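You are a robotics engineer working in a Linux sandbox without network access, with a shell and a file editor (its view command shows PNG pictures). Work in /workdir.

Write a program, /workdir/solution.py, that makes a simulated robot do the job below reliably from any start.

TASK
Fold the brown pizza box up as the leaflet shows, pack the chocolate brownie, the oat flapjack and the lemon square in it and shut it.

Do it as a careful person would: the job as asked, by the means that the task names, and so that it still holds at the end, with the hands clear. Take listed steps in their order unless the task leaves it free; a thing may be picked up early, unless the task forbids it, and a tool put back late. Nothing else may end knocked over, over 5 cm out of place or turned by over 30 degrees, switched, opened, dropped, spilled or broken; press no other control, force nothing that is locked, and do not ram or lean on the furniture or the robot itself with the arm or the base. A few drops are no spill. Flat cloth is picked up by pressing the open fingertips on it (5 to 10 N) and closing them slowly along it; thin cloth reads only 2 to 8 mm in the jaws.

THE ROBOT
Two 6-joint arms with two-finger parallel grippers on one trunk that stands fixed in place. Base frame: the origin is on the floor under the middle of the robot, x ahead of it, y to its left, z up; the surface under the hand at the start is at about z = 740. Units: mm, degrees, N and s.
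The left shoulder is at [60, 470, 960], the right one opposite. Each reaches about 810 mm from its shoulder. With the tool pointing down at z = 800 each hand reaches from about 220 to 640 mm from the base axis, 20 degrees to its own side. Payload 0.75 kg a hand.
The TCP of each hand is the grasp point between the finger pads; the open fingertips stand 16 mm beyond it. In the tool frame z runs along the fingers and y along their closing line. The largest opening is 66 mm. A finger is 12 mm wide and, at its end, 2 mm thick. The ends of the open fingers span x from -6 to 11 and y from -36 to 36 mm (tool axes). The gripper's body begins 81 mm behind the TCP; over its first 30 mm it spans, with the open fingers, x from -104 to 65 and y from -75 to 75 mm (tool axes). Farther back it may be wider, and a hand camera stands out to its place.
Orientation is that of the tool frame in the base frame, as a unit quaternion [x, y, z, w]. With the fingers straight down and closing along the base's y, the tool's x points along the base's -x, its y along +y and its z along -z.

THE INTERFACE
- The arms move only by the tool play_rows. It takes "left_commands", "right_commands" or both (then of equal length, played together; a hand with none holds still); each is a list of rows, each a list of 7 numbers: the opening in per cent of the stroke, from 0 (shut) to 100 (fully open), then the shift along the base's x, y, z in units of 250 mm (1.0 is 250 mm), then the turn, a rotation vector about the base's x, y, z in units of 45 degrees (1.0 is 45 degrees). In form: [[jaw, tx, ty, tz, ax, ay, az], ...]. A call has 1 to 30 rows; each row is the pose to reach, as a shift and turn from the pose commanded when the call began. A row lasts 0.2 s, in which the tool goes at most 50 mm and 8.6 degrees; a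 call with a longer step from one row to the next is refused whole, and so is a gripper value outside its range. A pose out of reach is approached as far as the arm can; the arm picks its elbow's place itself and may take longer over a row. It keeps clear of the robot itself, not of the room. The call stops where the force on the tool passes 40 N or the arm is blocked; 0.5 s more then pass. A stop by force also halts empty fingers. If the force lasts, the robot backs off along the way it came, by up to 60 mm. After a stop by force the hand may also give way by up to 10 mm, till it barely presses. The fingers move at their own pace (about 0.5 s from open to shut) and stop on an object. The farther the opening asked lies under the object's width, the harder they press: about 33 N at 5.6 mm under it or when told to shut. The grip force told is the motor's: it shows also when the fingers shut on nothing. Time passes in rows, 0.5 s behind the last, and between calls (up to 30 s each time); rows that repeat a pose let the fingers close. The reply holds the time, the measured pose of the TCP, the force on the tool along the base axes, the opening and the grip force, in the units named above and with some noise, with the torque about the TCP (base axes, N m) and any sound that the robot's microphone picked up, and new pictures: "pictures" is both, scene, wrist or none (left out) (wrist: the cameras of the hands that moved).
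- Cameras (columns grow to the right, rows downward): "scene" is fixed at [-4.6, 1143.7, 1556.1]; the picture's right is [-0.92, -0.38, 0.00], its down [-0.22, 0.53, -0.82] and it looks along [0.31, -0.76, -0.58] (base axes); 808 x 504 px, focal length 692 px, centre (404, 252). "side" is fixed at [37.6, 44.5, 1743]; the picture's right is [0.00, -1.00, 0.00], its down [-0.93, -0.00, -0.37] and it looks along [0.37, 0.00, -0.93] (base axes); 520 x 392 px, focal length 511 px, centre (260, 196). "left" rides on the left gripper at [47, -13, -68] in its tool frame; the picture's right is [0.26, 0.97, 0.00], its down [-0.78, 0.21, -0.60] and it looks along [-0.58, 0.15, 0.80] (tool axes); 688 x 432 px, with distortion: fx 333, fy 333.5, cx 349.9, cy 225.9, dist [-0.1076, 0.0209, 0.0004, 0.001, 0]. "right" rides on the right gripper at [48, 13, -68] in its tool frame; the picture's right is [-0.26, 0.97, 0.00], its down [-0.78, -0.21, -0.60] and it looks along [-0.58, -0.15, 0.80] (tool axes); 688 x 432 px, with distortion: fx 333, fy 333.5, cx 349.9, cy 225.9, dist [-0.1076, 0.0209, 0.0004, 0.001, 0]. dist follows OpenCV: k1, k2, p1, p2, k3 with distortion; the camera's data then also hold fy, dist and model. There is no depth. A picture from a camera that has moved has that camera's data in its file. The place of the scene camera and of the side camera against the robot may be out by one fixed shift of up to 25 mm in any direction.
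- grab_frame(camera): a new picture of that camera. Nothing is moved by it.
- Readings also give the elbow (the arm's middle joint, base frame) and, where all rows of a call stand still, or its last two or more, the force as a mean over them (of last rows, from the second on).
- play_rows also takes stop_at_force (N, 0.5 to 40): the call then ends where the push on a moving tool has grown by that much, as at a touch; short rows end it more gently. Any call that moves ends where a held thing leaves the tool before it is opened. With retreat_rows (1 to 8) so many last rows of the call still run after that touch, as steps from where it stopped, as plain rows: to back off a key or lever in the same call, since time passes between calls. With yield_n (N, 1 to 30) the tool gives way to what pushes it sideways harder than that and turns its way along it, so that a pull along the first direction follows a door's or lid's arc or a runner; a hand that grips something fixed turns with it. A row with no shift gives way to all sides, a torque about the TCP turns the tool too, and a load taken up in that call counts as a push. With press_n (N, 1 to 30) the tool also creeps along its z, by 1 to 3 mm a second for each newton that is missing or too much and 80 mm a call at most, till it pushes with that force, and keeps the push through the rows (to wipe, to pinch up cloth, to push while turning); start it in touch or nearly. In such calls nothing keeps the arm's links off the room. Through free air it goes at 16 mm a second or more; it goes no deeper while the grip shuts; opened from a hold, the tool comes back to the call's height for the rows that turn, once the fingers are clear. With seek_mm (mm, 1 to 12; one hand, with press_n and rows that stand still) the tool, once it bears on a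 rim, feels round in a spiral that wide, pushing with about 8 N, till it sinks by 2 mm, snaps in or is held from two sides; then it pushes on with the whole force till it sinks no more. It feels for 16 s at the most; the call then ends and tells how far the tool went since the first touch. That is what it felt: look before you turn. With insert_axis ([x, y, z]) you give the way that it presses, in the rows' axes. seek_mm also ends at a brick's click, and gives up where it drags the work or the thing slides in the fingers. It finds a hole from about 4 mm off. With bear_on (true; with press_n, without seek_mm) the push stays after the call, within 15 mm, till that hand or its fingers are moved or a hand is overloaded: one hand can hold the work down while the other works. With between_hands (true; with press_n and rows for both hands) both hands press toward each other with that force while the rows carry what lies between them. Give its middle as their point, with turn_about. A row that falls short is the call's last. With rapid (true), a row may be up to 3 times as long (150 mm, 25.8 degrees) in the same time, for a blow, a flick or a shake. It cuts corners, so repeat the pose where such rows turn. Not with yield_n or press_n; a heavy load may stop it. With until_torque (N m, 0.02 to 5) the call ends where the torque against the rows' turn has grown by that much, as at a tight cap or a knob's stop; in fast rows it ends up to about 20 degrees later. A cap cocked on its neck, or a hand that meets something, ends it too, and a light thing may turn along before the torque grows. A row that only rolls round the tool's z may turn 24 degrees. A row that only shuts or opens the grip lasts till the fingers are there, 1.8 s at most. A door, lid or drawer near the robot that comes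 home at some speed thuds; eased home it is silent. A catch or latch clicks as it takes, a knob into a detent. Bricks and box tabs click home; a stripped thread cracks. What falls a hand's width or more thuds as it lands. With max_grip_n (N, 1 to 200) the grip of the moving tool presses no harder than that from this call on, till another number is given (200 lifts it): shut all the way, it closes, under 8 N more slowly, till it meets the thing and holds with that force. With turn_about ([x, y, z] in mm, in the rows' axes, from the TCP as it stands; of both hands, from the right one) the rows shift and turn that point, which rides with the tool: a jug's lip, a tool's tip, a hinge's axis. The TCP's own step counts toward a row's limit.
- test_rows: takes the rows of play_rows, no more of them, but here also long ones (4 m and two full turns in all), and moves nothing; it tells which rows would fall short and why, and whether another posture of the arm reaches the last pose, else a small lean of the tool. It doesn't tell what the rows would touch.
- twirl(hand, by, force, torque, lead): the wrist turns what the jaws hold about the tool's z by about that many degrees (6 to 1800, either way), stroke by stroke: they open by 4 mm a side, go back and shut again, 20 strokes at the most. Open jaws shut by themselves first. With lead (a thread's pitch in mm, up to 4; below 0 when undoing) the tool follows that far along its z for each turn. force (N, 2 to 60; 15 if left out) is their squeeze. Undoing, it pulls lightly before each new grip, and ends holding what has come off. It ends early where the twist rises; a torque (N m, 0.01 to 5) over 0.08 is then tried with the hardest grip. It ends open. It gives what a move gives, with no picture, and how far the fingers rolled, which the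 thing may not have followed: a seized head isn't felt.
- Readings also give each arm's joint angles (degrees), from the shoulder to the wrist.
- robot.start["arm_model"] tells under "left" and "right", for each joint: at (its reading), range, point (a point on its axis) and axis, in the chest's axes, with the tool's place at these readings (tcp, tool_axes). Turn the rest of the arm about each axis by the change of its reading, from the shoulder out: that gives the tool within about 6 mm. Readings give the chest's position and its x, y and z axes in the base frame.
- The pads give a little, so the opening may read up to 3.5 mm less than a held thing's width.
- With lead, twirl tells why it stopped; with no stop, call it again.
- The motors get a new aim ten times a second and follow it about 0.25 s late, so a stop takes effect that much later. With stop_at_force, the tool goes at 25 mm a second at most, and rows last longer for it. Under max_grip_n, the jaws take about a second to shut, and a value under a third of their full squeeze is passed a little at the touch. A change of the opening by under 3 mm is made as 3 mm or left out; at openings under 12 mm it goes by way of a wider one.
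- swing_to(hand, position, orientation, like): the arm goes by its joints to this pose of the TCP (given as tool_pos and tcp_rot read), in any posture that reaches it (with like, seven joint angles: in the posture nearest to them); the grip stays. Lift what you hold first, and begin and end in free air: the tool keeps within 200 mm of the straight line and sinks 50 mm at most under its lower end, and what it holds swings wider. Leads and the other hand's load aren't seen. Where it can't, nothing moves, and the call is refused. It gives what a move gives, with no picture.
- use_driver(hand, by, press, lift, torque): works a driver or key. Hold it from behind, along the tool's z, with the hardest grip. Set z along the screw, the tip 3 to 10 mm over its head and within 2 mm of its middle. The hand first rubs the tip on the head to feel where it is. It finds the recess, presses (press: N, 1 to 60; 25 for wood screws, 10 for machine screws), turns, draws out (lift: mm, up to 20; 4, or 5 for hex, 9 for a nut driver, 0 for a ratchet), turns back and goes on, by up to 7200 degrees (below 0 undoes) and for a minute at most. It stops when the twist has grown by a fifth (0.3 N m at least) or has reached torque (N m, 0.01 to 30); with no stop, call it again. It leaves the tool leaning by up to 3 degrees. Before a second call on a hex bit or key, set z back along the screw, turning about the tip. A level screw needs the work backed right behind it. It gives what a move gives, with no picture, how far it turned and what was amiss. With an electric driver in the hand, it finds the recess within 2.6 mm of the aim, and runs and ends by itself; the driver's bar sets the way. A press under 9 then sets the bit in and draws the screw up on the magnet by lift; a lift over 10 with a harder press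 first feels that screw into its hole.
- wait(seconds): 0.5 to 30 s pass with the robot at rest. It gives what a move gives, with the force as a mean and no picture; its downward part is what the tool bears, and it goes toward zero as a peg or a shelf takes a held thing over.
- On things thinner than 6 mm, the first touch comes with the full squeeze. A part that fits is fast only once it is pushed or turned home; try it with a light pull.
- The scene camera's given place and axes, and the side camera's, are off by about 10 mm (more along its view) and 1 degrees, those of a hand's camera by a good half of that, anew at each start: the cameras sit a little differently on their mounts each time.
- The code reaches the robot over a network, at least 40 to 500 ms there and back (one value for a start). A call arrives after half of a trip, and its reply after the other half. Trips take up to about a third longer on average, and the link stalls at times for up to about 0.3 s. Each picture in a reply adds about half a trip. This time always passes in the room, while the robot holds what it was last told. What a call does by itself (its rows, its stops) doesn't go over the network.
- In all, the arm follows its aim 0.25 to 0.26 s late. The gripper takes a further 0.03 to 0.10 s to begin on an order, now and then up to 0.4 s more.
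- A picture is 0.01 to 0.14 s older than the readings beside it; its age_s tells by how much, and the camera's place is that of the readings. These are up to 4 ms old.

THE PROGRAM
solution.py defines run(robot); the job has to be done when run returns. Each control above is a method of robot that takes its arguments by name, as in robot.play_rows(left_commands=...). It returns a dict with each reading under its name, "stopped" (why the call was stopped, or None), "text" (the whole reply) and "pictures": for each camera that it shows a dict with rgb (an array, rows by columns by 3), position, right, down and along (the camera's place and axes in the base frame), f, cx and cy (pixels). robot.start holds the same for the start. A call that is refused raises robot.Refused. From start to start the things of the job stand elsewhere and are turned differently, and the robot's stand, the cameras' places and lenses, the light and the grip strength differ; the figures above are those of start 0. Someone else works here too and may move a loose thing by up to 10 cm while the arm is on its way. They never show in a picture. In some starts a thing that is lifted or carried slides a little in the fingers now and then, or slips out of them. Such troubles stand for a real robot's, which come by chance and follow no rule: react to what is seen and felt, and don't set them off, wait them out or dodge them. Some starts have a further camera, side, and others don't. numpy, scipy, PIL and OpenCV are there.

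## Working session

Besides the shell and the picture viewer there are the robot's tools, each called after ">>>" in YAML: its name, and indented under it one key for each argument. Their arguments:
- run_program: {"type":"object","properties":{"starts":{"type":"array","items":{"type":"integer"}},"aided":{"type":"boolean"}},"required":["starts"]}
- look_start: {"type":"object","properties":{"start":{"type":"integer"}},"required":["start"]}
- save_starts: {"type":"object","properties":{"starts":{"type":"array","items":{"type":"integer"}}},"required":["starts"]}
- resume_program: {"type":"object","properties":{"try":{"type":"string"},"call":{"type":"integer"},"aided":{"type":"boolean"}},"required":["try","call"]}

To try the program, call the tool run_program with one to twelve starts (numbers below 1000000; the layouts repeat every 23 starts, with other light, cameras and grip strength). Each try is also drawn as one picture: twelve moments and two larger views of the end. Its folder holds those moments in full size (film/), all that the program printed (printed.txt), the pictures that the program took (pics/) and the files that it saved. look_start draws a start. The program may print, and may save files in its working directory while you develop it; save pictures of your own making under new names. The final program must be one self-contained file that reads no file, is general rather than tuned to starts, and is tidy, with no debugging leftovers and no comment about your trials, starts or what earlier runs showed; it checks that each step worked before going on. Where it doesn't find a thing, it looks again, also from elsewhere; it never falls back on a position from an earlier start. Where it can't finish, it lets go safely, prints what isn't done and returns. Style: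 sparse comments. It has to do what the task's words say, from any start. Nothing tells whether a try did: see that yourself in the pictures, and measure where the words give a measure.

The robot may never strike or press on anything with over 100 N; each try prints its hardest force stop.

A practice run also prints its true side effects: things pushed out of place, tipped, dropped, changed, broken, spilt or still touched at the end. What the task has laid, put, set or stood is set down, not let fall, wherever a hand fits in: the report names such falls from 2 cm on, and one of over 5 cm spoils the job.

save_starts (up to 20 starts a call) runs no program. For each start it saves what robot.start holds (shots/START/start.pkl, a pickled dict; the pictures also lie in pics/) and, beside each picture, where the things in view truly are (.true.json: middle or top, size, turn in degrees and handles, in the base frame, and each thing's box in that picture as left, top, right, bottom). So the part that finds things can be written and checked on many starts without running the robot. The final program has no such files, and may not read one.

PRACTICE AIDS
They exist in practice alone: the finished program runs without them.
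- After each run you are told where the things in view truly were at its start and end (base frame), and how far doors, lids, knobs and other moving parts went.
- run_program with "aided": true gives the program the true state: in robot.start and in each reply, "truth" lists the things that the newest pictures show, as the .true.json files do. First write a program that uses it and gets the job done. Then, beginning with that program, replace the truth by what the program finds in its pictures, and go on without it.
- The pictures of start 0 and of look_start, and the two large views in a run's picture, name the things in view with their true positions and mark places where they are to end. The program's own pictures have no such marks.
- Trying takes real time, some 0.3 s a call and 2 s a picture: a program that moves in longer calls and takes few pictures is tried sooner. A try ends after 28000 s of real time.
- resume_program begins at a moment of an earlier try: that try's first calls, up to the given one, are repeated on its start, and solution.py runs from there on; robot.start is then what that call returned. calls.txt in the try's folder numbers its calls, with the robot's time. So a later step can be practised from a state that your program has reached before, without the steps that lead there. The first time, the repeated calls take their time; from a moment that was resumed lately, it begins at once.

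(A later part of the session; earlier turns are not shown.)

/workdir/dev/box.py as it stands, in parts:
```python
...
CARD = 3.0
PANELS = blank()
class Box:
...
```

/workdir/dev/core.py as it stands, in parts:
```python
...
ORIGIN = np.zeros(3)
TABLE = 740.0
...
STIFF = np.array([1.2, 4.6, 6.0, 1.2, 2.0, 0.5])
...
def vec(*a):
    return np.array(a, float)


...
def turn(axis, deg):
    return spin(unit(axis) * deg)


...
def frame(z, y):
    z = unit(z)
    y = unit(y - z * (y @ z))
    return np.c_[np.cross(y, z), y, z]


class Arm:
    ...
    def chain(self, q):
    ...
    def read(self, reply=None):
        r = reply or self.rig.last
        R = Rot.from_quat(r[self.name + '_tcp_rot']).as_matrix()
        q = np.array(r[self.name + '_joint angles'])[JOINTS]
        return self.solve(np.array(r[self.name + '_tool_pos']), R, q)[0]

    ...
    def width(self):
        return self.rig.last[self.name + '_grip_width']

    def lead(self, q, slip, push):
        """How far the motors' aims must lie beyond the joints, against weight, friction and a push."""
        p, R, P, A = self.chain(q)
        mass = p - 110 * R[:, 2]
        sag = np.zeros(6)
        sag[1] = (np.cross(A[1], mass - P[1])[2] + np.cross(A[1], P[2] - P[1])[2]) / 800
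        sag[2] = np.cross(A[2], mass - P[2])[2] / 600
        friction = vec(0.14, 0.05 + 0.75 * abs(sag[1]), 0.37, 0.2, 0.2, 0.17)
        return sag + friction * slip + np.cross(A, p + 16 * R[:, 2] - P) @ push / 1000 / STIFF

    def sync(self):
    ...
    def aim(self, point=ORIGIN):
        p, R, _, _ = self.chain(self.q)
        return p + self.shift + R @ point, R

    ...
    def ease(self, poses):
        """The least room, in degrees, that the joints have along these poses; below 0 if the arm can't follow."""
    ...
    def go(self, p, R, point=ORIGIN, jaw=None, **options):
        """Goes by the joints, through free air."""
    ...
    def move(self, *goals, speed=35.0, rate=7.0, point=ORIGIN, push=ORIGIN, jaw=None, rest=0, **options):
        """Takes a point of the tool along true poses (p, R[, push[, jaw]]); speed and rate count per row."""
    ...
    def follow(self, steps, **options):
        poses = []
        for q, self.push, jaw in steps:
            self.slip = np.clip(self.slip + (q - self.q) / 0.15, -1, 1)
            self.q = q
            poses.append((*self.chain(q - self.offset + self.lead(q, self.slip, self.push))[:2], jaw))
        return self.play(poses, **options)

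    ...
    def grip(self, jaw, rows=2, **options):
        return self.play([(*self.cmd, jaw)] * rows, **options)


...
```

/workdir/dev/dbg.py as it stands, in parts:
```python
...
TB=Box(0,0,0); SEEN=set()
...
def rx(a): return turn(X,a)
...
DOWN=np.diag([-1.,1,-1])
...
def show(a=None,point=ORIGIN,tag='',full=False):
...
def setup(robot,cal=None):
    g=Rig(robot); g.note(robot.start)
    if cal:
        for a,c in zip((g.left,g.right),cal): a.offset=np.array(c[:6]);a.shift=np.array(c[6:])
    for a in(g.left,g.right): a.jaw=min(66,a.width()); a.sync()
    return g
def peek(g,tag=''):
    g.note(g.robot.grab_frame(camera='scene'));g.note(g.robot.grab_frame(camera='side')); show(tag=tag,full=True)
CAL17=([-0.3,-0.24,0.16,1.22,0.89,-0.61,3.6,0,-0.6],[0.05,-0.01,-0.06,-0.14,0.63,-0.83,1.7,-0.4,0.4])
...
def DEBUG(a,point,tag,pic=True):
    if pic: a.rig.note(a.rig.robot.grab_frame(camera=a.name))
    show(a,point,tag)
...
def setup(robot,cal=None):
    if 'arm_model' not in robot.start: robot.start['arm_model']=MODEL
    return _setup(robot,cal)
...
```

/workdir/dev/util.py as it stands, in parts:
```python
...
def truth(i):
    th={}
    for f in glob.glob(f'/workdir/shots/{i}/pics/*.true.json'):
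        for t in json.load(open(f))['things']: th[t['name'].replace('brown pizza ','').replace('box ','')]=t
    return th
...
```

```bash
cd /workdir; cat dev/box.py dev/act.py dev/dbg.py dev/e12.py
```

```text
# The blank: each panel's parent, a point of its crease, its outward direction and its outline, all as it lies flat.
def blank():
    def both(half):
        return half + [(-x, y) for x, y in half[::-1]]

    parts = {
        'base': (None, (0, 0), (0, 0), both([(84, -89), (84, 89)])),
        'front': ('base', (0, -89), (0, -1), both([(84.3, -137), (84.3, -89)])),
        'top': ('front', (0, -137), (0, -1), both([(81, -144), (81, -137)])),
        'inner': ('top', (0, -144), (0, -1), both([(30, -190.8), (30, -193.7), (62, -193.7), (62, -190.8), (78, -190.8), (81, -144)])),
        'back': ('base', (0, 89), (0, 1), both([(84, 89), (84, 137)])),
        'lid': ('back', (0, 137), (0, 1), both([(80, 137), (80, 305)])),
        'flap': ('lid', (0, 305), (0, 1), both([(74.3, 305), (63, 344)])),
    }
    for name, s in (('left', -1), ('right', 1)):
        for part, parent, hinge, out, line in (
                (' side', 'base', (84, 0), (1, 0), [(84, -85.7), (132, -85.7), (132, 85.7), (84, 85.7)]),
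                (' front ear', name + ' side', (108, -85.7), (0, -1), [(87, -145.5), (120, -145.5), (130, -127.5), (130, -85.7), (87, -85.7)]),
                (' back ear', name + ' side', (108, 85.7), (0, 1), [(87, 85.7), (130, 85.7), (130, 119.5), (120.3, 140), (87, 140)]),
                (' wing', 'lid', (80, 221), (1, 0), [(80, 141), (93, 147.4), (106.2, 160.8), (114.2, 175), (119.2, 185.5), (119.2, 282), (80, 297)])):
            parts[name + part] = parent, (s * hinge[0], hinge[1]), (s * out[0], out[1]), [(s * x, y) for x, y in line[::s]]
    return {name: (parent, vec(*hinge, CARD / 2), vec(*out, 0), np.array(line, float)) for name, (parent, hinge, out, line) in parts.items()}


CARD = 3.0
PANELS = blank()


class Box:
    def __init__(self, x, y, yaw):
        self.x, self.y, self.yaw = x, y, yaw
        self.angle = dict.fromkeys(PANELS, 0.0)

    @property
    def R(self):
        return turn(Z, self.yaw)

    def __call__(self, *p):
        return vec(self.x, self.y, TABLE) + self.R @ vec(*p)

    def local(self, p):
        return (p - self(0, 0, 0)) @ self.R

    def frames(self):
        out = {'base': (self.R, self(0, 0, 0))}
        for name, (parent, hinge, way, _) in PANELS.items():
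            if parent:
                R, t = out[parent]
                Q = turn(np.cross(way, Z), self.angle[name])
                out[name] = R @ Q, t + R @ (hinge - Q @ hinge)
        return out


TIP = vec(3.5, 0, 16)


def tip(jaw, side, back=0.0):
    return vec(3.5, side * (jaw / 2 + back), 16)


class Crease:
    """Poses of a hand that works on a panel whose parent lies flat; side tells which finger is the inner one."""

    def __init__(self, arm, box, name, places, tilt):
        self.arm, self.box, self.name = arm, box, name
        _, self.hinge, self.out, _ = PANELS[name]
        ranked = []
        for self.along in places:
            for self.lean in (0, -8, 8, -15, 15):
                for self.side in (1, -1):
                    poses = [(self.spot(8) - self.tilt(a) @ tip(30, self.side), self.tilt(a)) for a in np.linspace(-3, tilt, 10)]
                    room = arm.ease(poses)
                    ranked.append((min(room, 20) - abs(self.lean) / 2 - 50 * (room < 0), room, self.along, self.lean, self.side))
        _, self.room, self.along, self.lean, self.side = max(ranked)

    @property
    def inward(self):
        return -self.box.R @ self.out

    def spot(self, d):
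        return self.box(*(self.hinge + self.along * abs(np.cross(self.out, Z)) - self.out * (d + 2) + CARD / 2 * Z))

    def tilt(self, a):
        return turn(np.cross(Z, self.inward), a) @ turn(self.inward, self.lean) @ frame(-Z, self.side * self.inward)

    def heel(self, jaw):
        return tip(jaw, self.side, 2) + 5.6 * np.sign(round(self.tilt(0)[2, 0], 2)) * -X

    def land(self, d, press):
        arm, h, p = self.arm, self.heel(66), self.spot(d)
        a = -2.4
        arm.move((p + 10 * Z, self.tilt(a)), point=h, speed=15, jaw=66)
        arm.move((p, None), (p, None, -press * Z), point=h, speed=5)
        for _ in range(2):
            gap = arm.at(h)[2] - arm.at(h * (1, -1, 1))[2] - 2.7
            if abs(gap) < 0.25:
                break
            a += gap / 1.2
            arm.move((p, self.tilt(a)), point=h, push=-press * Z)
        DEBUG(arm, h, f'land {arm.at(h)[2] - 740:.1f} {arm.at(h * (1, -1, 1))[2] - 740:.1f}', False)

    def release(self, a, press):
        arm, w = self.arm, self.arm.width()
        p = arm.at(self.heel(w))
        p[2] = TABLE + CARD
        goals = []
        for t in (0.2, 0.4, 0.6, 0.8, 1):
            R, j = self.tilt(a * (1 - t)), w + (66 - w) * t
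            goals.append((p - R @ self.heel(j), R, -press * min(0.5, 1 - t) * Z, j))
        arm.move(*goals, jaw=w)
        arm.move((p + 10 * Z, None), point=self.heel(66))

    def stroke(self, d, tilt, grip, press=18):
        """One fingertip holds the parent down, the other takes the panel's edge up. Tells the jaws' first and last width."""
        arm = self.arm
        self.land(d, press)
        arm.grip(0, rows=1, max_grip_n=grip)
        w = arm.width()
        if w > 30:
            p = arm.at(self.heel(w))
            p[2] = TABLE + CARD
            arm.move((p, self.tilt(tilt)), point=self.heel(w - tilt / 8), rate=3.5, push=-press * Z)
            DEBUG(arm, self.heel(arm.width()), f'stroke {w}')
            last = arm.width()
            self.release(tilt, press)
            return w, last
        return w, w


def raise_wall(arm, box, name, places, length, tilt):
    c = Crease(arm, box, name, places, tilt)
    print(name, c.room, c.along, c.lean, c.side)
    arm.go(c.spot(12) + 80 * Z, c.tilt(0), point=c.heel(66), jaw=66)
    for k in range(8):
        DEBUG(arm, TIP, 'rest')
        a = box.angle[name]
        w, _ = c.stroke(min(18, 59 - length * np.cos(np.radians(a))), 28 if a < 4 else 40, 11 if a < 30 else 16)
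        if w < 30:
            break
    p = arm.at(c.heel(arm.width()))
    p[2] = TABLE + CARD
    arm.move((p, c.tilt(0)), point=c.heel(3), push=-8 * Z, max_grip_n=200, rest=1)
    arm.move((p, c.tilt(tilt)), point=c.heel(3), rate=4, push=-8 * Z)
    DEBUG(arm, TIP, 'deep')
    return c, p


def let_wall_go(c, p):
    c.arm.move((p, c.tilt(0)), point=c.heel(3), rate=5, push=-4 * Z)
    c.arm.move((p - 12 * c.inward + 6 * Z, None, ORIGIN, 44), (p - 12 * c.inward + 80 * Z, None), point=TIP, speed=12)


def slide(arm, box, x, y, yaw):
    R = max((box.R @ frame(-Z, s * X) for s in (1, -1)), key=lambda R: arm.ease([(box(-90, 0, 40), R)]))
    arm.go(box(-94, 0, 90), R, point=TIP, jaw=40)
    arm.move((box(-90, 0, 20), None), point=TIP, speed=15)
    arm.grip(0, rows=1, max_grip_n=20)
    goal = Box(x, y, yaw)
    arm.move((goal(-85, 0, 20), turn(Z, yaw - box.yaw) @ R), point=TIP, speed=15, rate=3)
    arm.move((goal(-92, 0, 20), None, ORIGIN, 36), (goal(-92, 0, 100), None), point=TIP, speed=15)


def hold(arm, p, R, press=18):
    arm.go(p + 90 * Z, R, point=TIP, jaw=0)
    arm.move((p + 10 * Z, None), point=TIP, speed=20)
    arm.move((p, None), (p, None, -press * Z), point=TIP, speed=5)


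def unhold(arm):
    p = arm.at(TIP)
    arm.move((p, None), (p + 15 * Z, None), point=TIP, speed=5)
    arm.move((p + 110 * Z, None), point=TIP)


def fold_ear(arm, box, sx, sy):
    def at(deg, z=18):
        t = np.radians(deg)
        return box(sx * (94 - 42 * np.sin(t)), sy * (85.7 + 42 * np.cos(t)), z)

    lean = box.R @ turn(X, -15 * (sy < 0))
    R = max((lean @ frame(-Z, y) for y in (X, -X)), key=lambda R: arm.ease([(at(a) - R @ TIP, R) for a in (-30, 60, 140)]))
    arm.go(at(-35, 100), R, point=TIP, jaw=0)
    arm.move((at(-35), None), point=TIP, speed=20)
    arm.move(*[(at(a), None) for a in range(-20, 131, 15)], point=TIP, speed=12)
    DEBUG(arm, TIP, 'ear')
    arm.move(*[(at(a), None) for a in range(115, 39, -15)], (at(40, 100), None), point=TIP, speed=15)
    DEBUG(arm, TIP, 'ear')
import pickle
np.set_printoptions(suppress=True, precision=1, linewidth=200)
LOG=[]; TRUTH={}
NAMES={'left side':'left side','right side':'right side','front wall':'front','wall top':'top','inner wall':'inner','back wall':'back','lid':'lid','lid flap':'flap','left lid wing':'left wing','right lid wing':'right wing','left front ear':'left front ear','right front ear':'right front ear','left back ear':'left back ear','right back ear':'right back ear'}
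SH={'left side':'LS','right side':'RS','front':'FW','top':'WT','inner':'IW','back':'BW','lid':'LID','flap':'FL','left wing':'LW','right wing':'RW','left front ear':'LFE','right front ear':'RFE','left back ear':'LBE','right back ear':'RBE'}
TB=Box(0,0,0); SEEN=set()
_note=Rig.note
def note(s,r):
    LOG.append(dict(r,cmds={a.name:a.cmd for a in(s.left,s.right)}))
    if r.get('truth'): SEEN.clear()
    for x in r.get('truth') or []:
        n=x['name'].replace('brown pizza ','').replace('box ',''); TRUTH[n]=x
        if n in NAMES: TB.angle[NAMES[n]]=x['now']; SEEN.add(NAMES[n])
        if n=='box': TB.x,TB.y,TB.yaw=*x['centre'][:2],x['yaw']
    for k in r:
        if 'sound' in k or 'heard' in k: print('!!',k,r[k])
    return _note(s,r)
Rig.note=note
def rx(a): return turn(X,a)
def ry(a): return turn(Y,a)
def rz(a): return turn(Z,a)
DOWN=np.diag([-1.,1,-1])
PREV={}
def show(a=None,point=ORIGIN,tag='',full=False):
    s=tag
    if a is not None: s+=f" {a.name[0]}{TB.local(a.at(point)).round().astype(int)} F{(TB.R.T@np.array(a.rig.last[a.name+'_force'])).round().astype(int)} w{a.width():.0f}/{a.rig.last[a.name+'_grasp_force']:.0f}"
    b=f" box {TB.x:.0f},{TB.y:.0f},{TB.yaw:.0f}"+(f" z{TRUTH['box']['centre'][2]-741.5:.0f} t{TRUTH['box']['tilt']}" if TRUTH['box']['tilt'] or TRUTH['box']['centre'][2]>743 else '')
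    if b!=PREV.get('b') or full: s+=b
    PREV['b']=b
    for n in SH:
        if abs(TB.angle[n]-PREV.get(n,0))>.9 or full and abs(TB.angle[n])>.9: s+=f" {SH[n]}={TB.angle[n]:.0f}"; PREV[n]=TB.angle[n]
    print(s)
def setup(robot,cal=None):
    g=Rig(robot); g.note(robot.start)
    if cal:
        for a,c in zip((g.left,g.right),cal): a.offset=np.array(c[:6]);a.shift=np.array(c[6:])
    for a in(g.left,g.right): a.jaw=min(66,a.width()); a.sync()
    return g
def peek(g,tag=''):
    g.note(g.robot.grab_frame(camera='scene'));g.note(g.robot.grab_frame(camera='side')); show(tag=tag,full=True)
CAL17=([-0.3,-0.24,0.16,1.22,0.89,-0.61,3.6,0,-0.6],[0.05,-0.01,-0.06,-0.14,0.63,-0.83,1.7,-0.4,0.4])
def guard(f):
    def run(robot):
        try: f(robot)
        except Trouble as e: print('TROUBLE',e)
        finally: pickle.dump(LOG,open('log.pkl','wb'))
    return run
def DEBUG(a,point,tag,pic=True):
    if pic: a.rig.note(a.rig.robot.grab_frame(camera=a.name))
    show(a,point,tag)
_setup=setup
def setup(robot,cal=None):
    if 'arm_model' not in robot.start: robot.start['arm_model']=MODEL
    return _setup(robot,cal)
MODEL={'left': {'at': [53.41, 23.38, 0.0, 64.87, 0.16, 92.79, 53.08], 'range': [[-175.0, 175.0], [-104.0, 70.0], [0.0, 0.0], [2.0, 178.0], [-175.0, 175.0], [-105.0, 126.0], [-175.0, 175.0]], 'point': [[60.0, 470.0, -48.0], [60.0, 470.0, 0.0], [60.0, 470.0, 0.0], [163.6, 330.5, 251.7], [282.7, 170.0, 257.8], [342.3, 89.7, 260.9], [340.9, 91.1, 156.2]], 'axis': [[0.0, 0.0, -1.0], [0.8029, 0.5961, 0.0], [0.0, 0.0, 0.0], [0.8029, 0.5961, 0.0], [-0.5958, 0.8025, -0.0305], [0.803, 0.596, -0.0028], [0.0131, -0.0129, 0.9998]], 'slides': [False, False, False, False, False, False, False], 'tcp': [339.8, 92.3, 61.2], 'tool_axes': [[-0.9999, 0.005, 0.0124], [0.0052, 0.9999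, 0.0129], [-0.0123, 0.0129, -0.9998]]}, 'right': {'at': [41.43, 10.74, 0.0, 87.05, -0.04, 83.15, 41.2], 'range': [[-175.0, 175.0], [-104.0, 70.0], [0.0, 0.0], [2.0, 178.0], [-175.0, 175.0], [-105.0, 126.0], [-175.0, 175.0]], 'point': [[60.0, -470.0, -48.1], [60.0, -470.0, 0.0], [60.0, -470.0, 0.0], [145.8, -394.3, 283.7], [294.3, -263.2, 256.6], [368.6, -197.6, 243.0], [367.4, -198.8, 138.3]], 'axis': [[0.0, 0.0, 1.0], [-0.6617, 0.7497, 0.0], [0.0, 0.0, 0.0], [-0.6617, 0.7497, 0.0], [0.7428, 0.6556, -0.1354], [-0.6618, 0.7497, -0.0006], [-0.0117, -0.0112, -0.9999]], 'slides': [False, False, False, False, False, False, False], 'tcp': [366.3, -199.8, 43.3], 'tool_axes': [[-0.9999, -0.0033, 0.011], [-0.0035, 0.9999, -0.0112], [-0.0109, -0.0112, -0.9999]]}}
@guard
def run(robot):
    g=setup(robot,CAL17); L,R=g.left,g.right
    p=TB(0,60,3); R0=TB.R@DOWN; F=-14*Z
    L.go(p+60*Z,R0,point=TIP,jaw=66); L.move((p+10*Z,None),point=TIP,speed=15); L.move((p,None),(p,None,F),point=TIP,speed=4)
    p=p+vec(-100,220,0); L.move((p,None),point=TIP,speed=10,push=F)
    L.move((p,None),(p+80*Z,None),point=TIP,pictures='wrist');show(L,TIP)
    for n in('left side','right side'):
        let_wall_go(*raise_wall(L,TB,n,(0,40,-40),48,48)); peek(g)
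    c=Crease(L,TB,'top',(0,),35); L.go(c.spot(6)+80*Z,c.tilt(0),point=c.heel(66),jaw=66)
    for k in range(4):
        c.stroke(6,35,11); DEBUG(L,TIP,'rest')
        if TB.angle['top']+TB.angle['inner']>15: break
    L.move((c.spot(6)+90*Z,None),point=TIP)
    slide(L,TB,390,125,-15); peek(g)
    hold(R,TB(0,-120,3),TB.R@rx(30)@frame(-Z,X)); DEBUG(R,TIP,'hold')
    for sy in(1,-1):
        for sx in(-1,1): fold_ear(L,TB,sx,sy)
    unhold(R); peek(g)
```

View /workdir/start0/pics/000_scene.png

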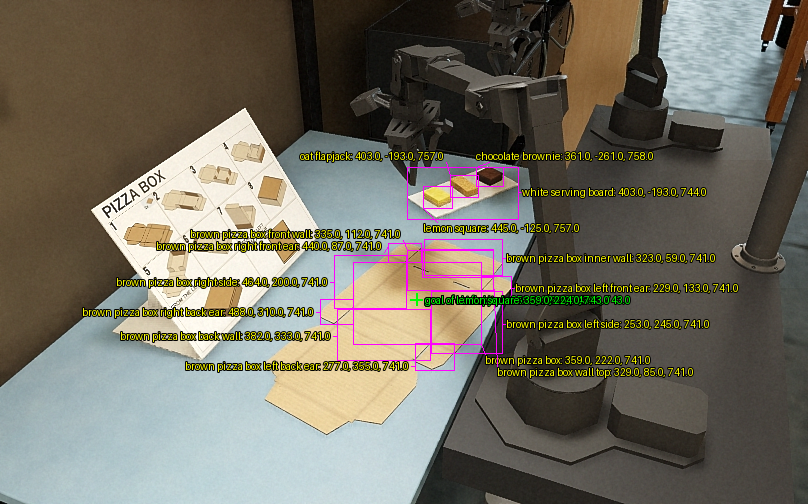

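```bash
cd /workdir; cat runs/017_start17/printed.txt | tail -50; cat runs/017_start17/calls.txt | tail -30; ls tmp; python3 -c "
import json;d=json.load(open('shots/17/pics/000_scene.true.json'));print(json.dumps(d)[:3500])"
```

```text
 l[-27 114  80] F[-1  1 -6] w66/0 box 388,225,-5
left side 20.912342130151004 40 0 -1
rest l[-104   40   82] F[ 6 -5 -2] w66/0
land 3.0 0.2 l[-70  41   3] F[-5  3 23] w66/0
stroke 59.1 l[-70  41   3] F[-8  4 24] w56/9 box 387,225,-5 LS=15
rest l[-105   41   11] F[ 5 -3 -6] w64/0 LS=12
land 2.9 0.1 l[-70  40   3] F[-6  5 26] w64/0
stroke 56.4 l[-76  40   3] F[-9  4 21] w47/6 LS=61
rest l[-112   40   12] F[ 5 -4 -6] w64/0 box 388,225,-5 LS=28
land 3.0 0.2 l[-64  40   3] F[-3  2 17] w64/0
stroke 56.8 l[-73  40   3] F[-8  2 18] w39/5 box 389,225,-5 LS=85
rest l[-115   41   12] F[ 5 -5 -6] w65/0 box 395,224,-5 LS=41
land 2.9 -0.0 l[-63  40   3] F[-4  2 18] w66/1
deep l[-81  40   5] F[-5  2 12] w2/33 box 387,224,-5 LS=133
 box 387,224,-5 LS=70
right side 22.752259717983335 0 0 -1
rest l[104   3  81] F[-9  4  1] w66/0
land 3.2 0.5 l[71  3  3] F[ 9 -4 13] w65/0 box 387,223,-5
stroke 58.4 l[79  3  3] F[ 0 -1  3] w16/0 box 389,224,-5 RS=12
rest l[115   4  10] F[-1  0 -5] w66/0 box 386,224,-5
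land 3.0 0.1 l[69  0  3] F[-7  2 26] w65/0
stroke 59.7 l[84 -1  4] F[ 6 -2 10] w44/9 box 377,226,-5 RS=49
rest l[119   0  10] F[ 2 -1 -5] w66/0 RS=22
land 3.1 0.3 l[66  1  3] F[ 7 -3 13] w66/0
stroke 58.1 l[83 -1  3] F[ 8 -3  9] w40/9 box 366,229,-5 LS=69 RS=64
rest l[119   0  11] F[-1  0 -5] w66/0 box 365,229,-5 RS=31
land 3.1 0.6 l[63  0  3] F[ 8 -3 14] w66/0
TROUBLE the left hand was stopped: stopped in row 12 (left hand): the force on the tool passed its limit at 40 N (the readings are from after the stop); the commanded pose is now the measured one
54 108.5 s play_rows
55 108.6 s grab_frame
56 111.1 s play_rows
57 111.9 s play_rows
58 112.0 s grab_frame
59 112.9 s play_rows
60 115.3 s play_rows
61 120.9 s play_rows
62 124.3 s play_rows
63 124.4 s grab_frame
64 127.3 s play_rows
65 128.2 s play_rows
66 128.3 s grab_frame
67 129.3 s play_rows
68 131.5 s play_rows
69 132.3 s play_rows
70 133.1 s play_rows
71 138.7 s play_rows
72 142.1 s play_rows
73 142.2 s grab_frame
74 145.1 s play_rows
75 145.8 s play_rows
76 145.9 s grab_frame
77 147.2 s play_rows
78 149.3 s play_rows
79 150.1 s play_rows
80 150.9 s play_rows
81 154.5 s play_rows
82 156.1 s play_rows
83 159.5 s play_rows
a.png
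b.png
c.png
m.png
pnp.pkl
templ.npy
top.png
{"time_s": 0.0, "things": [{"name": "brown pizza box", "centre": [465.0, 60.0, 741.0], "size": [168.0, 178.0, 3.0], "yaw": -6.0, "tilt": 0, "foot_top_z": [740.0, 743.0], "box": [413, 225, 540, 299]}, {"name": "chocolate brownie", "centre": [407.0, -283.0, 758.0], "size": [46.0, 46.0, 20.0], "yaw": -52.0, "tilt": 0, "foot_top_z": [748.0, 768.0], "box": [458, 416, 519, 477]}, {"name": "brown pizza box inside", "top": [465.0, 62.0, 743.0], "size": [141.0, 141.0], "yaw": -6.0}, {"name": "oat flapjack", "centre": [476.0, -241.0, 757.0], "size": [70.0, 34.0, 19.0], "yaw": -62.0, "tilt": 0, "foot_top_z": [748.0, 767.0], "box": [507, 379, 573, 441]}, {"name": "lemon square", "centre": [544.0, -199.0, 757.0], "size": [56.0, 40.0, 19.0], "yaw": -55.0, "tilt": 0, "foot_top_z": [748.0, 767.0], "box": [555, 350, 616, 403]}, {"name": "brown pizza box left side", "centre": [357.0, 70.0, 741.0], "moves": "turns", "axis": [0.1, 1.0, 0.0], "pivot": [381.0, 68.0, 741.0], "now": 0.0, "shut_open": [90.0, 0.0], "box": [384, 228, 419, 299]}, {"name": "white serving board", "centre": [476.0, -241.0, 744.0], "size": [110.0, 250.0, 8.0], "yaw": -58.0, "tilt": 0, "foot_top_z": [740.0, 748.0], "box": [423, 341, 644, 504]}, {"name": "brown pizza box inner wall", "centre": [449.0, -107.0, 741.0], "handles": [[447.0, -122.0, 741.0]], "moves": "turns", "axis": [-1.0, 0.1, 0.0], "pivot": [451.0, -83.0, 741.0], "now": 0.0, "shut_open": [90.0, 0.0], "box": [423, 324, 551, 354]}, {"name": "brown pizza box left back ear", "centre": [368.0, 183.0, 741.0], "handles": [[380.0, 202.0, 741.0]], "moves": "turns", "axis": [1.0, -0.1, 0.0], "pivot": [365.0, 156.0, 741.0], "now": 0.0, "shut_open": [90.0, 0.0], "box": [385, 209, 412, 228]}, {"name": "brown pizza box wall top",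 "centre": [451.0, -80.0, 741.0], "moves": "turns", "axis": [-1.0, 0.1, 0.0], "pivot": [452.0, -77.0, 741.0], "now": -0.0, "shut_open": [90.0, 0.0], "box": [423, 320, 546, 326]}, {"name": "brown pizza box left front ear", "centre": [346.0, -44.0, 741.0], "handles": [[354.0, -68.0, 741.0]], "moves": "turns", "axis": [-1.0, 0.1, 0.0], "pivot": [348.0, -15.0, 741.0], "now": -0.0, "shut_open": [90.0, 0.0], "box": [386, 297, 419, 329]}, {"name": "brown pizza box front wall", "centre": [454.0, -53.0, 741.0], "moves": "turns", "axis": [-1.0, 0.1, 0.0], "pivot": [456.0, -29.0, 741.0], "now": -0.0, "shut_open": [90.0, 0.0], "box": [418, 297, 548, 324]}, {"name": "brown pizza box back wall", "centre": [476.0, 173.0, 741.0], "moves": "turns", "axis": [1.0, -0.1, 0.0], "pivot": [474.0, 149.0, 741.0], "now": -0.0, "shut_open": [90.0, 0.0], "box": [413, 209, 518, 227]}, {"name": "brown pizza box left lid wing", "centre": [389.0, 293.0, 741.0], "handles": [[377.0, 305.0, 741.0]], "moves": "turns", "axis": [0.1, 1.0, 0.0], "pivot": [407.0, 288.0, 741.0], "now": 0.0, "shut_open": [90.0, 0.0], "box": [391, 164, 415, 209]}, {"name": "brown pizza box right front ear", "centre": [561.0, -65.0, 741.0], "handles": [[555.0, -87.0, 741.0]], "moves": "turns", "axis": [-1.0, 0.1, 0.0], "pivot": [565.0, -36.0, 741.0], "now": -0.0, "shut_open": [90.0, 0.0], "box": [542, 295, 579, 326]}, {"name": "brown pizza box lid", "centre": [486.0, 280.0, 741.0], "moves": "turns", "axis": [1.0, -0.1, 0.0], "pivot": [478.0, 196.0, 741.0], "now": 0.0, "shut_open": [90.0, 0.0], "box": [411, 161, 511, 210]}]}
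```

View /workdir/tmp/top.png

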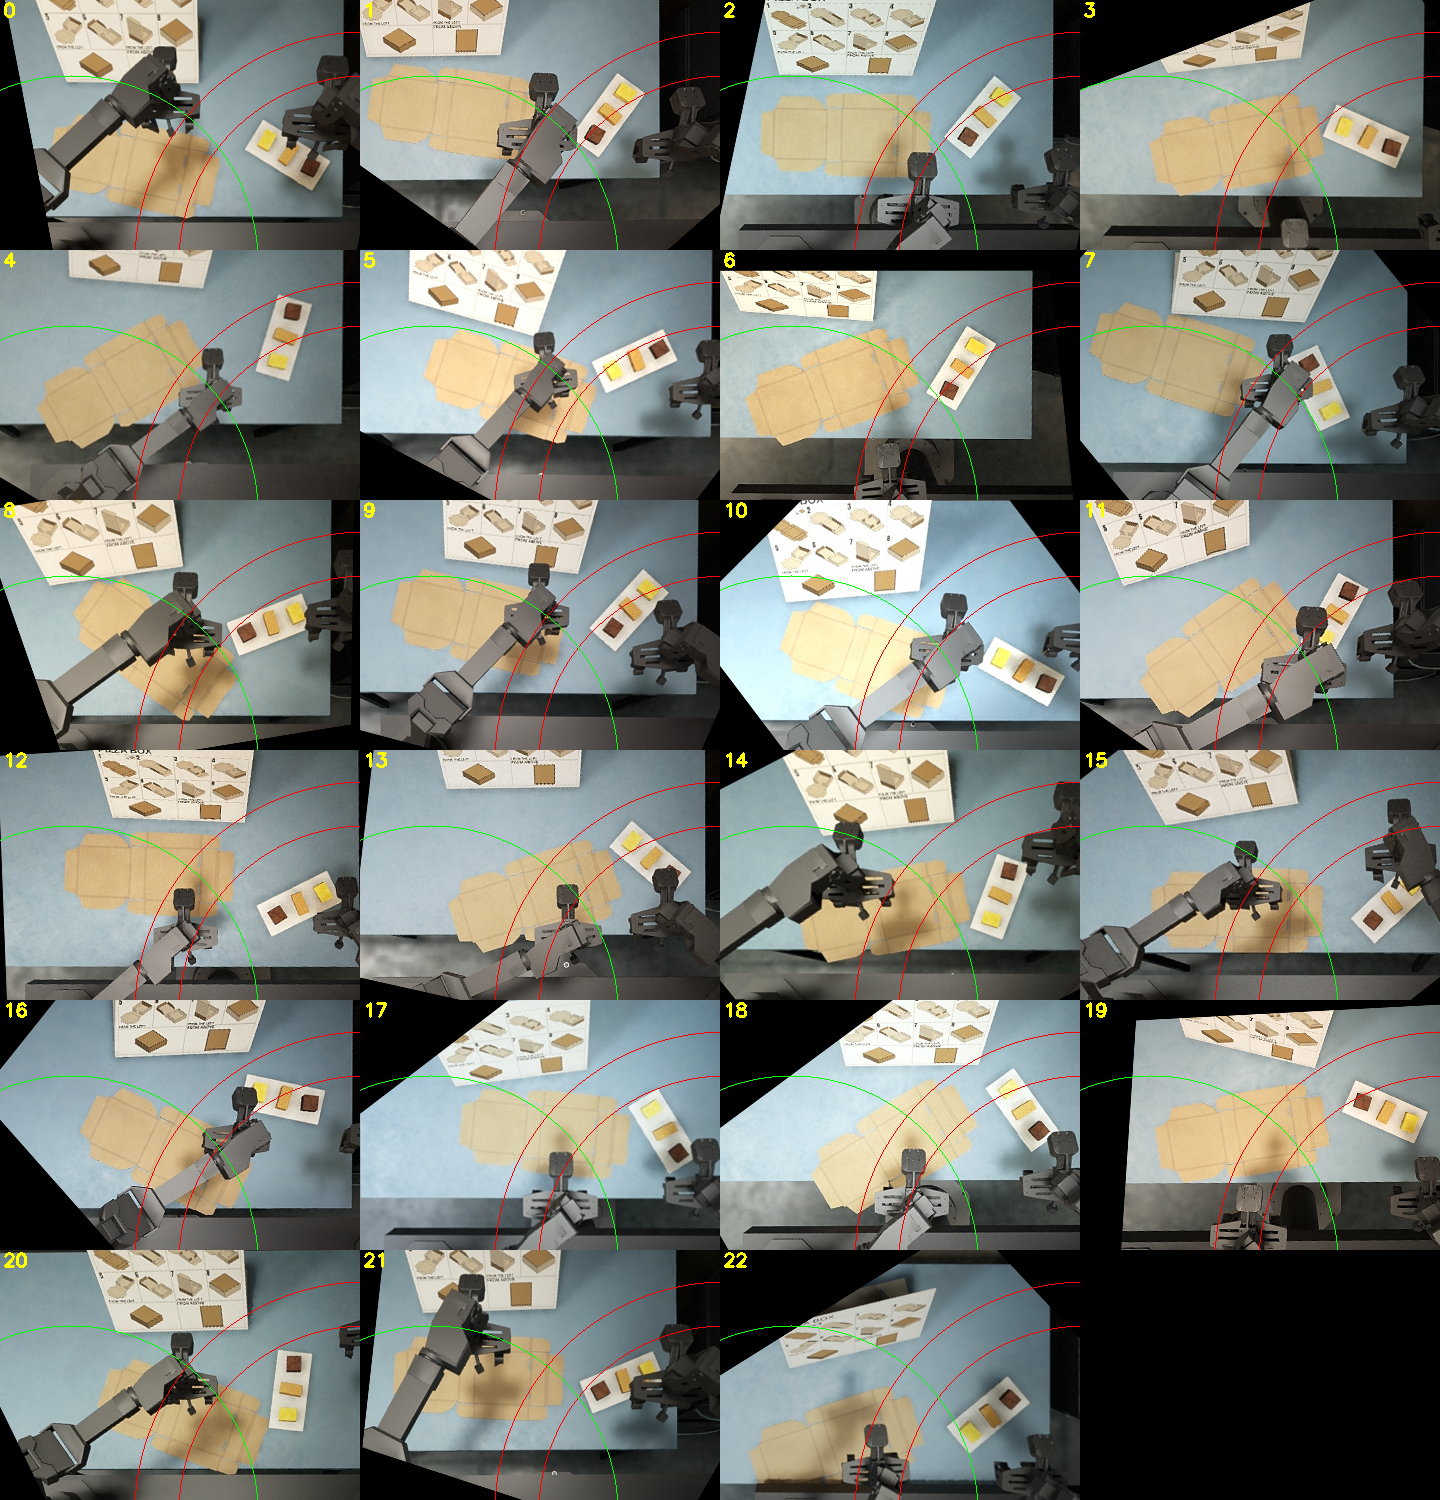

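```bash
cd /workdir; cat dev/top.py dev/util.py dev/off.py
```

```text
import sys; sys.path.insert(0,'/workdir/dev')
from util import *
import cv2
ims=[]
for i in range(23):
    s=start(i); c=s['pictures']['side']
    xs=np.arange(900,100,-3.2); ys=np.arange(700,-450,-3.2)
    P=np.stack([*np.meshgrid(xs,ys,indexing='ij'),np.full((len(xs),len(ys)),740.)],-1)
    d=P-np.array(c['position']); z=d@c['along']
    u=d@c['right']/z*c['f']+c['cx']; v=d@c['down']/z*c['f']+c['cy']
    im=cv2.remap(c['rgb'][...,::-1].copy(),u.astype('f4'),v.astype('f4'),cv2.INTER_LINEAR)
    px=lambda x,y:(int((700-y)/3.2),int((900-x)/3.2))
    for r in(600,740): cv2.circle(im,px(60,-470),int(r/3.2),(0,0,255),1)
    cv2.circle(im,px(60,470),int(600/3.2),(0,255,0),1)
    cv2.putText(im,str(i),(3,16),0,.6,(0,255,255),2); ims.append(im)
ims.append(ims[0]*0)
cv2.imwrite('/workdir/tmp/top.png',np.vstack([np.hstack(ims[i:i+4]) for i in range(0,24,4)]))
import json,glob,numpy as np,pickle,cv2
np.set_printoptions(suppress=True,precision=2,linewidth=200)
def truth(i):
    th={}
    for f in glob.glob(f'/workdir/shots/{i}/pics/*.true.json'):
        for t in json.load(open(f))['things']: th[t['name'].replace('brown pizza ','').replace('box ','')]=t
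    return th
LOC={'left back ear':(-108.2,112.5),'left front ear':(-108.2,-115),'right back ear':(108.2,112.5),'right front ear':(108.2,-115),'box':(0,0),'left side':(-108.2,0),'right side':(108.2,0),'back wall':(0,113.2),'front wall':(0,-113.2),'inner wall':(0,-167.6),'lid':(0,221.2),'wall top':(0,-140.7)}
def boxpose(th):
    A=np.array([LOC[n] for n in LOC if n in th]);B=np.array([th[n]['centre'][:2] for n in LOC if n in th])
    a=A-A.mean(0);b=B-B.mean(0)
    yaw=np.arctan2((a[:,0]*b[:,1]-a[:,1]*b[:,0]).sum(),(a*b).sum())
    R=np.array([[np.cos(yaw),-np.sin(yaw)],[np.sin(yaw),np.cos(yaw)]])
    return np.r_[B.mean(0)-R@A.mean(0),yaw]
def start(i): return pickle.load(open(f'/workdir/shots/{i}/start.pkl','rb'))
def proj(c,P):
    Q=(P-c['position'])@np.c_[c['right'],c['down'],c['along']]
    x,y=Q[...,0]/Q[...,2],Q[...,1]/Q[...,2]
    if 'dist' in c:
        k1,k2,p1,p2,k3=c['dist']; r=x*x+y*y; g=1+k1*r+k2*r*r+k3*r**3
        x,y=x*g+2*p1*x*y+p2*(r+2*x*x),y*g+p1*(r+2*y*y)+2*p2*x*y
    return np.stack([c['f']*x+c['cx'],c.get('fy',c['f'])*y+c['cy']],-1)
import pickle,types
exec(open('/workdir/dev/core.py').read()); exec(open('/workdir/dev/box.py').read())
np.set_printoptions(suppress=True,precision=1,linewidth=200)
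def rig(i=17): return Rig(types.SimpleNamespace(start=pickle.load(open(f'/workdir/shots/{i}/start.pkl','rb'))))
```

```bash
cd /workdir; cat > dev/pl1.py <<'EOF'
import sys; sys.path.insert(0,'/workdir/dev')
from util import truth
exec(open('/workdir/dev/off.py').read())
EDGE=[206,324,270,273,343,308,298,218,209,279,193,266,209,308,257,254,234,266,321,308,199,260,154]
for i in range(23):
    b=truth(i)['white serving board']; Rb=turn(Z,b['yaw'])[:2,:2]
    pts=np.array([(u,v) for u in np.linspace(-55,55,12) for v in np.linspace(-125,125,26)])@Rb.T+b['centre'][:2]
    out=[]
    for yaw in(-15,0,15):
        best=None
        R=turn(Z,yaw)[:2,:2]
        x=max(EDGE[i]+85,350)
        for y in range(60,300,5):
            q=(pts-(x,y))@R
            if not((np.abs(q[:,0])<125)&(q[:,1]>-205)).any(): break
        f=np.array([x,y])+R@(0,-89)
        out.append(f'{x},{y} d={np.linalg.norm(f-(60,-470)):.0f}')
    print(i,out)
EOF
python3 dev/pl1.py
```

```text
0 ['350,165 d=610', '350,150 d=605', '350,135 d=606']
1 ['409,240 d=704', '409,225 d=699', '409,225 d=714']
2 ['355,180 d=626', '355,185 d=638', '355,170 d=639']
3 ['358,115 d=570', '358,155 d=613', '358,135 d=610']Traceback (most recent call last):
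  File "/workdir/dev/pl1.py", line 6, in <module>
    b=truth(i)['white serving board']; Rb=turn(Z,b['yaw'])[:2,:2]
      ~~~~~~~~^^^^^^^^^^^^^^^^^^^^^^^
KeyError: 'white serving board'
```

```bash
cd /workdir; python3 - <<'EOF'
import re
s=open('dev/pl1.py').read()
s=s.replace("b=truth(i)['white serving board']","t=truth(i); t.update(truth(i+23) if i<17 else {}); b=[v for k,v in t.items() if 'board' in k or 'plate' in k or 'tray' in k][0]; print(b['name'],b['size'],end=' ')")
open('dev/pl1.py','w').write(s)
EOF
python3 dev/pl1.py; python3 -c "
import sys; sys.path.insert(0,'dev')
from util import truth
print(list(truth(4)))"
```

```text
white serving board [110.0, 250.0, 8.0] 0 ['350,165 d=610', '350,150 d=605', '350,135 d=606']
white serving board [110.0, 250.0, 8.0] 1 ['409,240 d=704', '409,225 d=699', '409,225 d=714']
white serving board [110.0, 250.0, 8.0] 2 ['355,180 d=626', '355,185 d=638', '355,170 d=639']
white serving board [110.0, 250.0, 8.0] 3 ['358,115 d=570', '358,155 d=613', '358,135 d=610']
white serving board [110.0, 250.0, 8.0] 4 ['428,135 d=623', '428,115 d=618', '428,110 d=630']
white serving board [110.0, 250.0, 8.0] 5 ['393,155 d=622', '393,160 d=635', '393,140 d=634']
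white serving board [110.0, 250.0, 8.0] 6 ['383,235 d=688', '383,230 d=691', '383,215 d=692']
white serving board [110.0, 250.0, 8.0] 7 ['350,245 d=683', '350,245 d=690', '350,230 d=689']
white serving board [110.0, 250.0, 8.0] 8 ['350,205 d=647', '350,200 d=649', '350,180 d=645']
white serving board [110.0, 250.0, 8.0] 9 ['364,170 d=621', '364,180 d=638', '364,160 d=635']
white serving board [110.0, 250.0, 8.0] 10 ['350,130 d=579', '350,115 d=575', '350,115 d=589']
white serving board [110.0, 250.0, 8.0] 11 ['351,175 d=620', '351,185 d=636', '351,170 d=637']
white serving board [110.0, 250.0, 8.0] 12 ['350,140 d=588', '350,115 d=575', '350,110 d=585']
white serving board [110.0, 250.0, 8.0] 13 ['393,60 d=542', '393,60 d=553', '393,60 d=569']
white serving board [110.0, 250.0, 8.0] 14 ['350,100 d=553', '350,100 d=562', '350,115 d=589']
white serving board [110.0, 250.0, 8.0] 15 ['350,65 d=522', '350,60 d=528', '350,60 d=543']
white serving board [110.0, 250.0, 8.0] 16 ['350,60 d=518', '350,60 d=528', '350,95 d=572']
white serving board [110.0, 250.0, 8.0] 17 ['351,60 d=519', '351,60 d=528', '351,60 d=544']
white serving board [110.0, 250.0, 8.0] 18 ['406,60 d=549', '406,60 d=561', '406,60 d=577']
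white serving board [110.0, 250.0, 8.0] 19 ['393,60 d=542', '393,60 d=553', '393,60 d=569']
white serving board [110.0, 250.0, 8.0] 20 ['350,95 d=548', '350,80 d=545', '350,90 d=568']
white serving board [110.0, 250.0, 8.0] 21 ['350,195 d=638', '350,195 d=645', '350,170 d=636']
white serving board [110.0, 250.0, 8.0] 22 ['350,220 d=660', '350,215 d=663', '350,225 d=685']
['box', 'chocolate brownie', 'inside', 'oat flapjack', 'lemon square', 'left side', 'left front ear', 'left back ear', 'front wall', 'wall top', 'inner wall', 'back wall', 'left lid wing', 'right side', 'right front ear', 'lid']
```

```bash
cd /workdir; python3 - <<'EOF'
s=open('dev/core.py').read()
s=s.replace("""        return sag + friction * slip + np.cross(A, p + 16 * R[:, 2] - P) @ push / 1000 / STIFF
""","""        return sag + friction * slip + self.strain(q, push)

    def strain(self, q, push):
        p, R, P, A = self.chain(q)
        return np.cross(A, p + 16 * R[:, 2] - P) @ push / 1000 / STIFF
""")
s=s.replace("""        for q, self.push, jaw in steps:
            self.slip = np.clip(self.slip + (q - self.q) / 0.15, -1, 1)
            self.q = q
""","""        for q, push, jaw in steps:
            self.slip = np.clip(self.slip + (q - self.q + self.strain(q, push - self.push)) / 0.15, -1, 1)
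            self.q, self.push = q, push
""")
open('dev/core.py','w').write(s)
EOF
cat > dev/act.py <<'EOF'


TIP = vec(3.5, 0, 16)


def tip(jaw, side, back=0.0):
    return vec(3.5, side * (jaw / 2 + back), 16)


def cos(a):
    return np.cos(np.radians(a))


def sin(a):
    return np.sin(np.radians(a))


class Crease:
    """Poses of a hand that works on a panel whose parent lies flat; side tells which finger is the inner one."""

    def __init__(self, arm, box, name, places, length):
        self.arm, self.box, self.name, self.length = arm, box, name, length
        _, self.hinge, self.out, _ = PANELS[name]
        ranked = []
        for self.along in places:
            for self.lean in (0, -8, 8, -15, 15):
                for self.side in (1, -1):
                    poses = [(self.spot(8) - self.tilt(a) @ tip(30, self.side), self.tilt(a)) for a in np.linspace(-3, 44, 10)]
                    room = arm.ease(poses)
                    ranked.append((min(room, 20) - abs(self.lean) / 2 - 50 * (room < 0), room, self.along, self.lean, self.side))
        _, self.room, self.along, self.lean, self.side = max(ranked)
        print(name, round(self.room), self.along, self.lean, self.side)
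        arm.go(self.spot(12) + 80 * Z, self.tilt(0), point=self.heel(66), jaw=66)

    @property
    def inward(self):
        return -self.box.R @ self.out

    def spot(self, d):
        return self.box(*(self.hinge + self.along * abs(np.cross(self.out, Z)) - self.out * (d + 2) + CARD / 2 * Z))

    def tilt(self, a):
        return turn(np.cross(Z, self.inward), a) @ turn(self.inward, self.lean) @ frame(-Z, self.side * self.inward)

    def heel(self, jaw):
        return tip(jaw, self.side, 2) + 5.6 * np.sign(round(self.tilt(0)[2, 0], 2)) * -X

    def foot(self):
        p = self.arm.at(self.heel(self.arm.width()))
        return vec(*p[:2], TABLE + CARD)

    def land(self, d, press):
        arm, h, p = self.arm, self.heel(66), self.spot(d)
        a = -2.4
        arm.move((p + 10 * Z, self.tilt(a)), point=h, speed=15, jaw=66)
        arm.move((p, None), (p, None, -press * Z), point=h, speed=5)
        for _ in range(2):
            gap = arm.at(h)[2] - arm.at(h * (1, -1, 1))[2] - 2.7
            if abs(gap) < 0.25:
                break
            a += gap / 1.2
            arm.move((p, self.tilt(a)), point=h, push=-press * Z)

    def rock(self, p, path, **options):
        """With the inner fingertip staying on p, goes through (tilt, jaw, press)."""
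        return self.arm.move(*[(p - self.tilt(a) @ self.heel(w), self.tilt(a), -f * Z, w) for a, w, f in path], **options)

    def release(self, a, press):
        w, p = self.arm.width(), self.foot()
        self.rock(p, [(a * (1 - t), w + (66 - w) * t, press * min(0.5, 1 - t)) for t in (0.2, 0.4, 0.6, 0.8, 1)], jaw=w)
        self.arm.move((p + 10 * Z, None), point=self.heel(66))

    def stroke(self, d, tilt, grip, press=17):
        """One fingertip holds the parent down, the other takes the panel's edge up. Tells the jaws' first and last width."""
        arm = self.arm
        self.land(d, press)
        arm.grip(0, rows=1, max_grip_n=grip)
        w = arm.width()
        if w > 30:
            arm.move((self.foot(), self.tilt(tilt)), point=self.heel(w - tilt / 8), rate=3.5, push=-press * Z)
            DEBUG(arm, self.heel(arm.width()), f'stroke {w}')
            last = arm.width()
            self.release(tilt, press)
            return w, last
        return w, w

    def lift(self):
        for k in range(8):
            DEBUG(self.arm, None, 'rest')
            a = self.box.angle[self.name] + (self.name == 'top') * self.box.angle['inner']
            w, _ = self.stroke(min(18, 59 - self.length * cos(a)), 28 if a < 4 else 40, 11 if a < 30 else 16)
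            if w < 30:
                DEBUG(self.arm, self.heel(w), 'shut')
                if self.box.angle[self.name] + (self.name == 'top') * self.box.angle['inner'] > 50:
                    return
                self.release(0, 10)

    def bend(self, tilt):
        """Clamps the upright panel and lays it over."""
        arm, p = self.arm, self.foot()
        arm.move((p, self.tilt(0)), point=self.heel(3), push=-7 * Z, max_grip_n=200, rest=1)
        arm.move((p, self.tilt(tilt)), point=self.heel(3), rate=4, push=-7 * Z)
        DEBUG(arm, TIP, 'deep')
        arm.move((p, self.tilt(0)), point=self.heel(3), rate=5, push=-4 * Z)
        arm.move((p - 12 * self.inward + 6 * Z, None, ORIGIN, 50), point=TIP, speed=12)

    def sweep(self, d, start, tilt, jaw, press=20):
        """With the inner fingertip standing d from the crease, the outer one takes the raised panel over toward it."""
        arm, p = self.arm, self.spot(d)
        arm.move((p + 10 * Z, self.tilt(4)), point=self.heel(66), speed=15, jaw=66, max_grip_n=200)
        arm.move((p, None), (p, None, -press * Z), point=self.heel(66), speed=5)
        path = []
        for a in np.arange(start, 100, 8):
            t = np.clip(a - 55, 4, tilt)
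            path.append((t, min(66, d * cos(t) + self.length * cos(a - t) + 2), press))
        path += [(tilt, w, press) for w in np.linspace(path[-1][1], jaw, 12)]
        self.rock(p, path, rest=1)
        DEBUG(arm, self.heel(arm.width()), 'swept')
        self.rock(p, [(tilt, w, f) for w, f in zip(np.linspace(jaw, 66, 8), np.linspace(press, 4, 8))] + [(10, 66, 0)])

    def leave(self):
        self.arm.move((self.arm.aim()[0] + 85 * Z, self.tilt(0)), speed=20)


def slide(arm, box, x, y, yaw):
    R = max((box.R @ frame(-Z, s * X) for s in (1, -1)), key=lambda R: arm.ease([(box(-90, 0, 40), R)]))
    arm.go(box(-94, 0, 90), R, point=TIP, jaw=44)
    arm.move((box(-94, 0, 14), None), point=TIP, speed=15)
    arm.move((box(-84, 0, 14), None, ORIGIN, 0), point=TIP, speed=3, max_grip_n=20, rest=2)
    goal = Box(x, y, yaw)
    arm.move((goal(-84, 0, 14), turn(Z, yaw - box.yaw) @ R), point=TIP, speed=15, rate=3)
    arm.move((goal(-93, 0, 14), None, ORIGIN, 40), point=TIP, speed=3)
    arm.move((goal(-93, 0, 100), None), point=TIP, speed=20)


def hold(arm, p, R, press=18):
    arm.go(p + 90 * Z, R, point=TIP, jaw=0)
    arm.move((p + 10 * Z, None), point=TIP, speed=20)
    arm.move((p, None), (p, None, -press * Z), point=TIP, speed=5)


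def unhold(arm, height=110):
    p = arm.at(TIP)
    arm.move((p, None), (p + 15 * Z, None), point=TIP, speed=5)
    arm.move((p + height * Z, None), point=TIP)


def fold_ear(arm, box, sx, sy, peak=150):
    def at(deg, z=22):
        return box(sx * (92 - 42 * sin(deg)), sy * (85.7 + 42 * cos(deg)), z)

    R = max((box.R @ frame(-Z, y) for y in (Y, -Y)), key=lambda R: arm.ease([(at(a) - R @ TIP, R) for a in (-30, 60, 140)]))
    arm.go(at(-35, 100), R, point=TIP, jaw=0)
    arm.move((at(-35), None), point=TIP, speed=20)
    arm.move(*[(at(a), None) for a in np.linspace(-20, peak - 12, 11)], point=TIP, speed=12)
    DEBUG(arm, TIP, 'ear')
    arm.move(*[(at(a), None) for a in range(115, 39, -15)], (at(40, 100), None), point=TIP, speed=15)
    DEBUG(arm, None, 'ear')
EOF
python3 - <<'EOF'
s=open('/workdir/dev/dbg.py').read()
s=s.replace("    show(a,point,tag)\n","    show(None if point is None else a,point,tag)\n")
open('/workdir/dev/dbg.py','w').write(s)
EOF
cat > dev/e13.py <<'EOF'
@guard
def run(robot):
    g=setup(robot,CAL17); L,R=g.left,g.right
    p=TB(0,60,3); R0=TB.R@DOWN; F=-14*Z
    L.go(p+60*Z,R0,point=TIP,jaw=66); L.move((p+10*Z,None),point=TIP,speed=15); L.move((p,None),(p,None,F),point=TIP,speed=4)
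    p=p+vec(-110,180,0); L.move((p,None),point=TIP,speed=10,push=F)
    L.move((p,None),(p+80*Z,None),point=TIP,pictures='wrist');show(L,TIP)
    for n in('left side','right side'):
        c=Crease(L,TB,n,(0,40,-40),48); c.lift(); c.bend(44); c.leave()
    peek(g)
    slide(L,TB,380,140,0); peek(g)
    hold(R,TB(50,-165,3),TB.R@rx(35)@frame(-Z,Y)); DEBUG(R,TIP,'hold')
    fold_ear(L,TB,-1,-1);fold_ear(L,TB,-1,1);fold_ear(L,TB,1,1)
    unhold(R,40); hold(R,TB(-50,-165,3),TB.R@rx(35)@frame(-Z,Y)); fold_ear(L,TB,1,-1)
    unhold(R); R.go(vec(330,-200,950),DOWN); peek(g)
    c=Crease(L,TB,'top',(0,),54); c.lift(); c.release(0,10); DEBUG(L,None,'rest')
    c.sweep(24,40,40,22); c.leave(); peek(g)
EOF
cat > dev/mk.sh <<'EOF'
#!/bin/sh
cd /workdir/dev; cat core.py box.py act.py dbg.py $1.py > ../solution.py; python3 -m py_compile ../solution.py
EOF
chmod +x dev/mk.sh; dev/mk.sh e13
```

```text
(no output)
```

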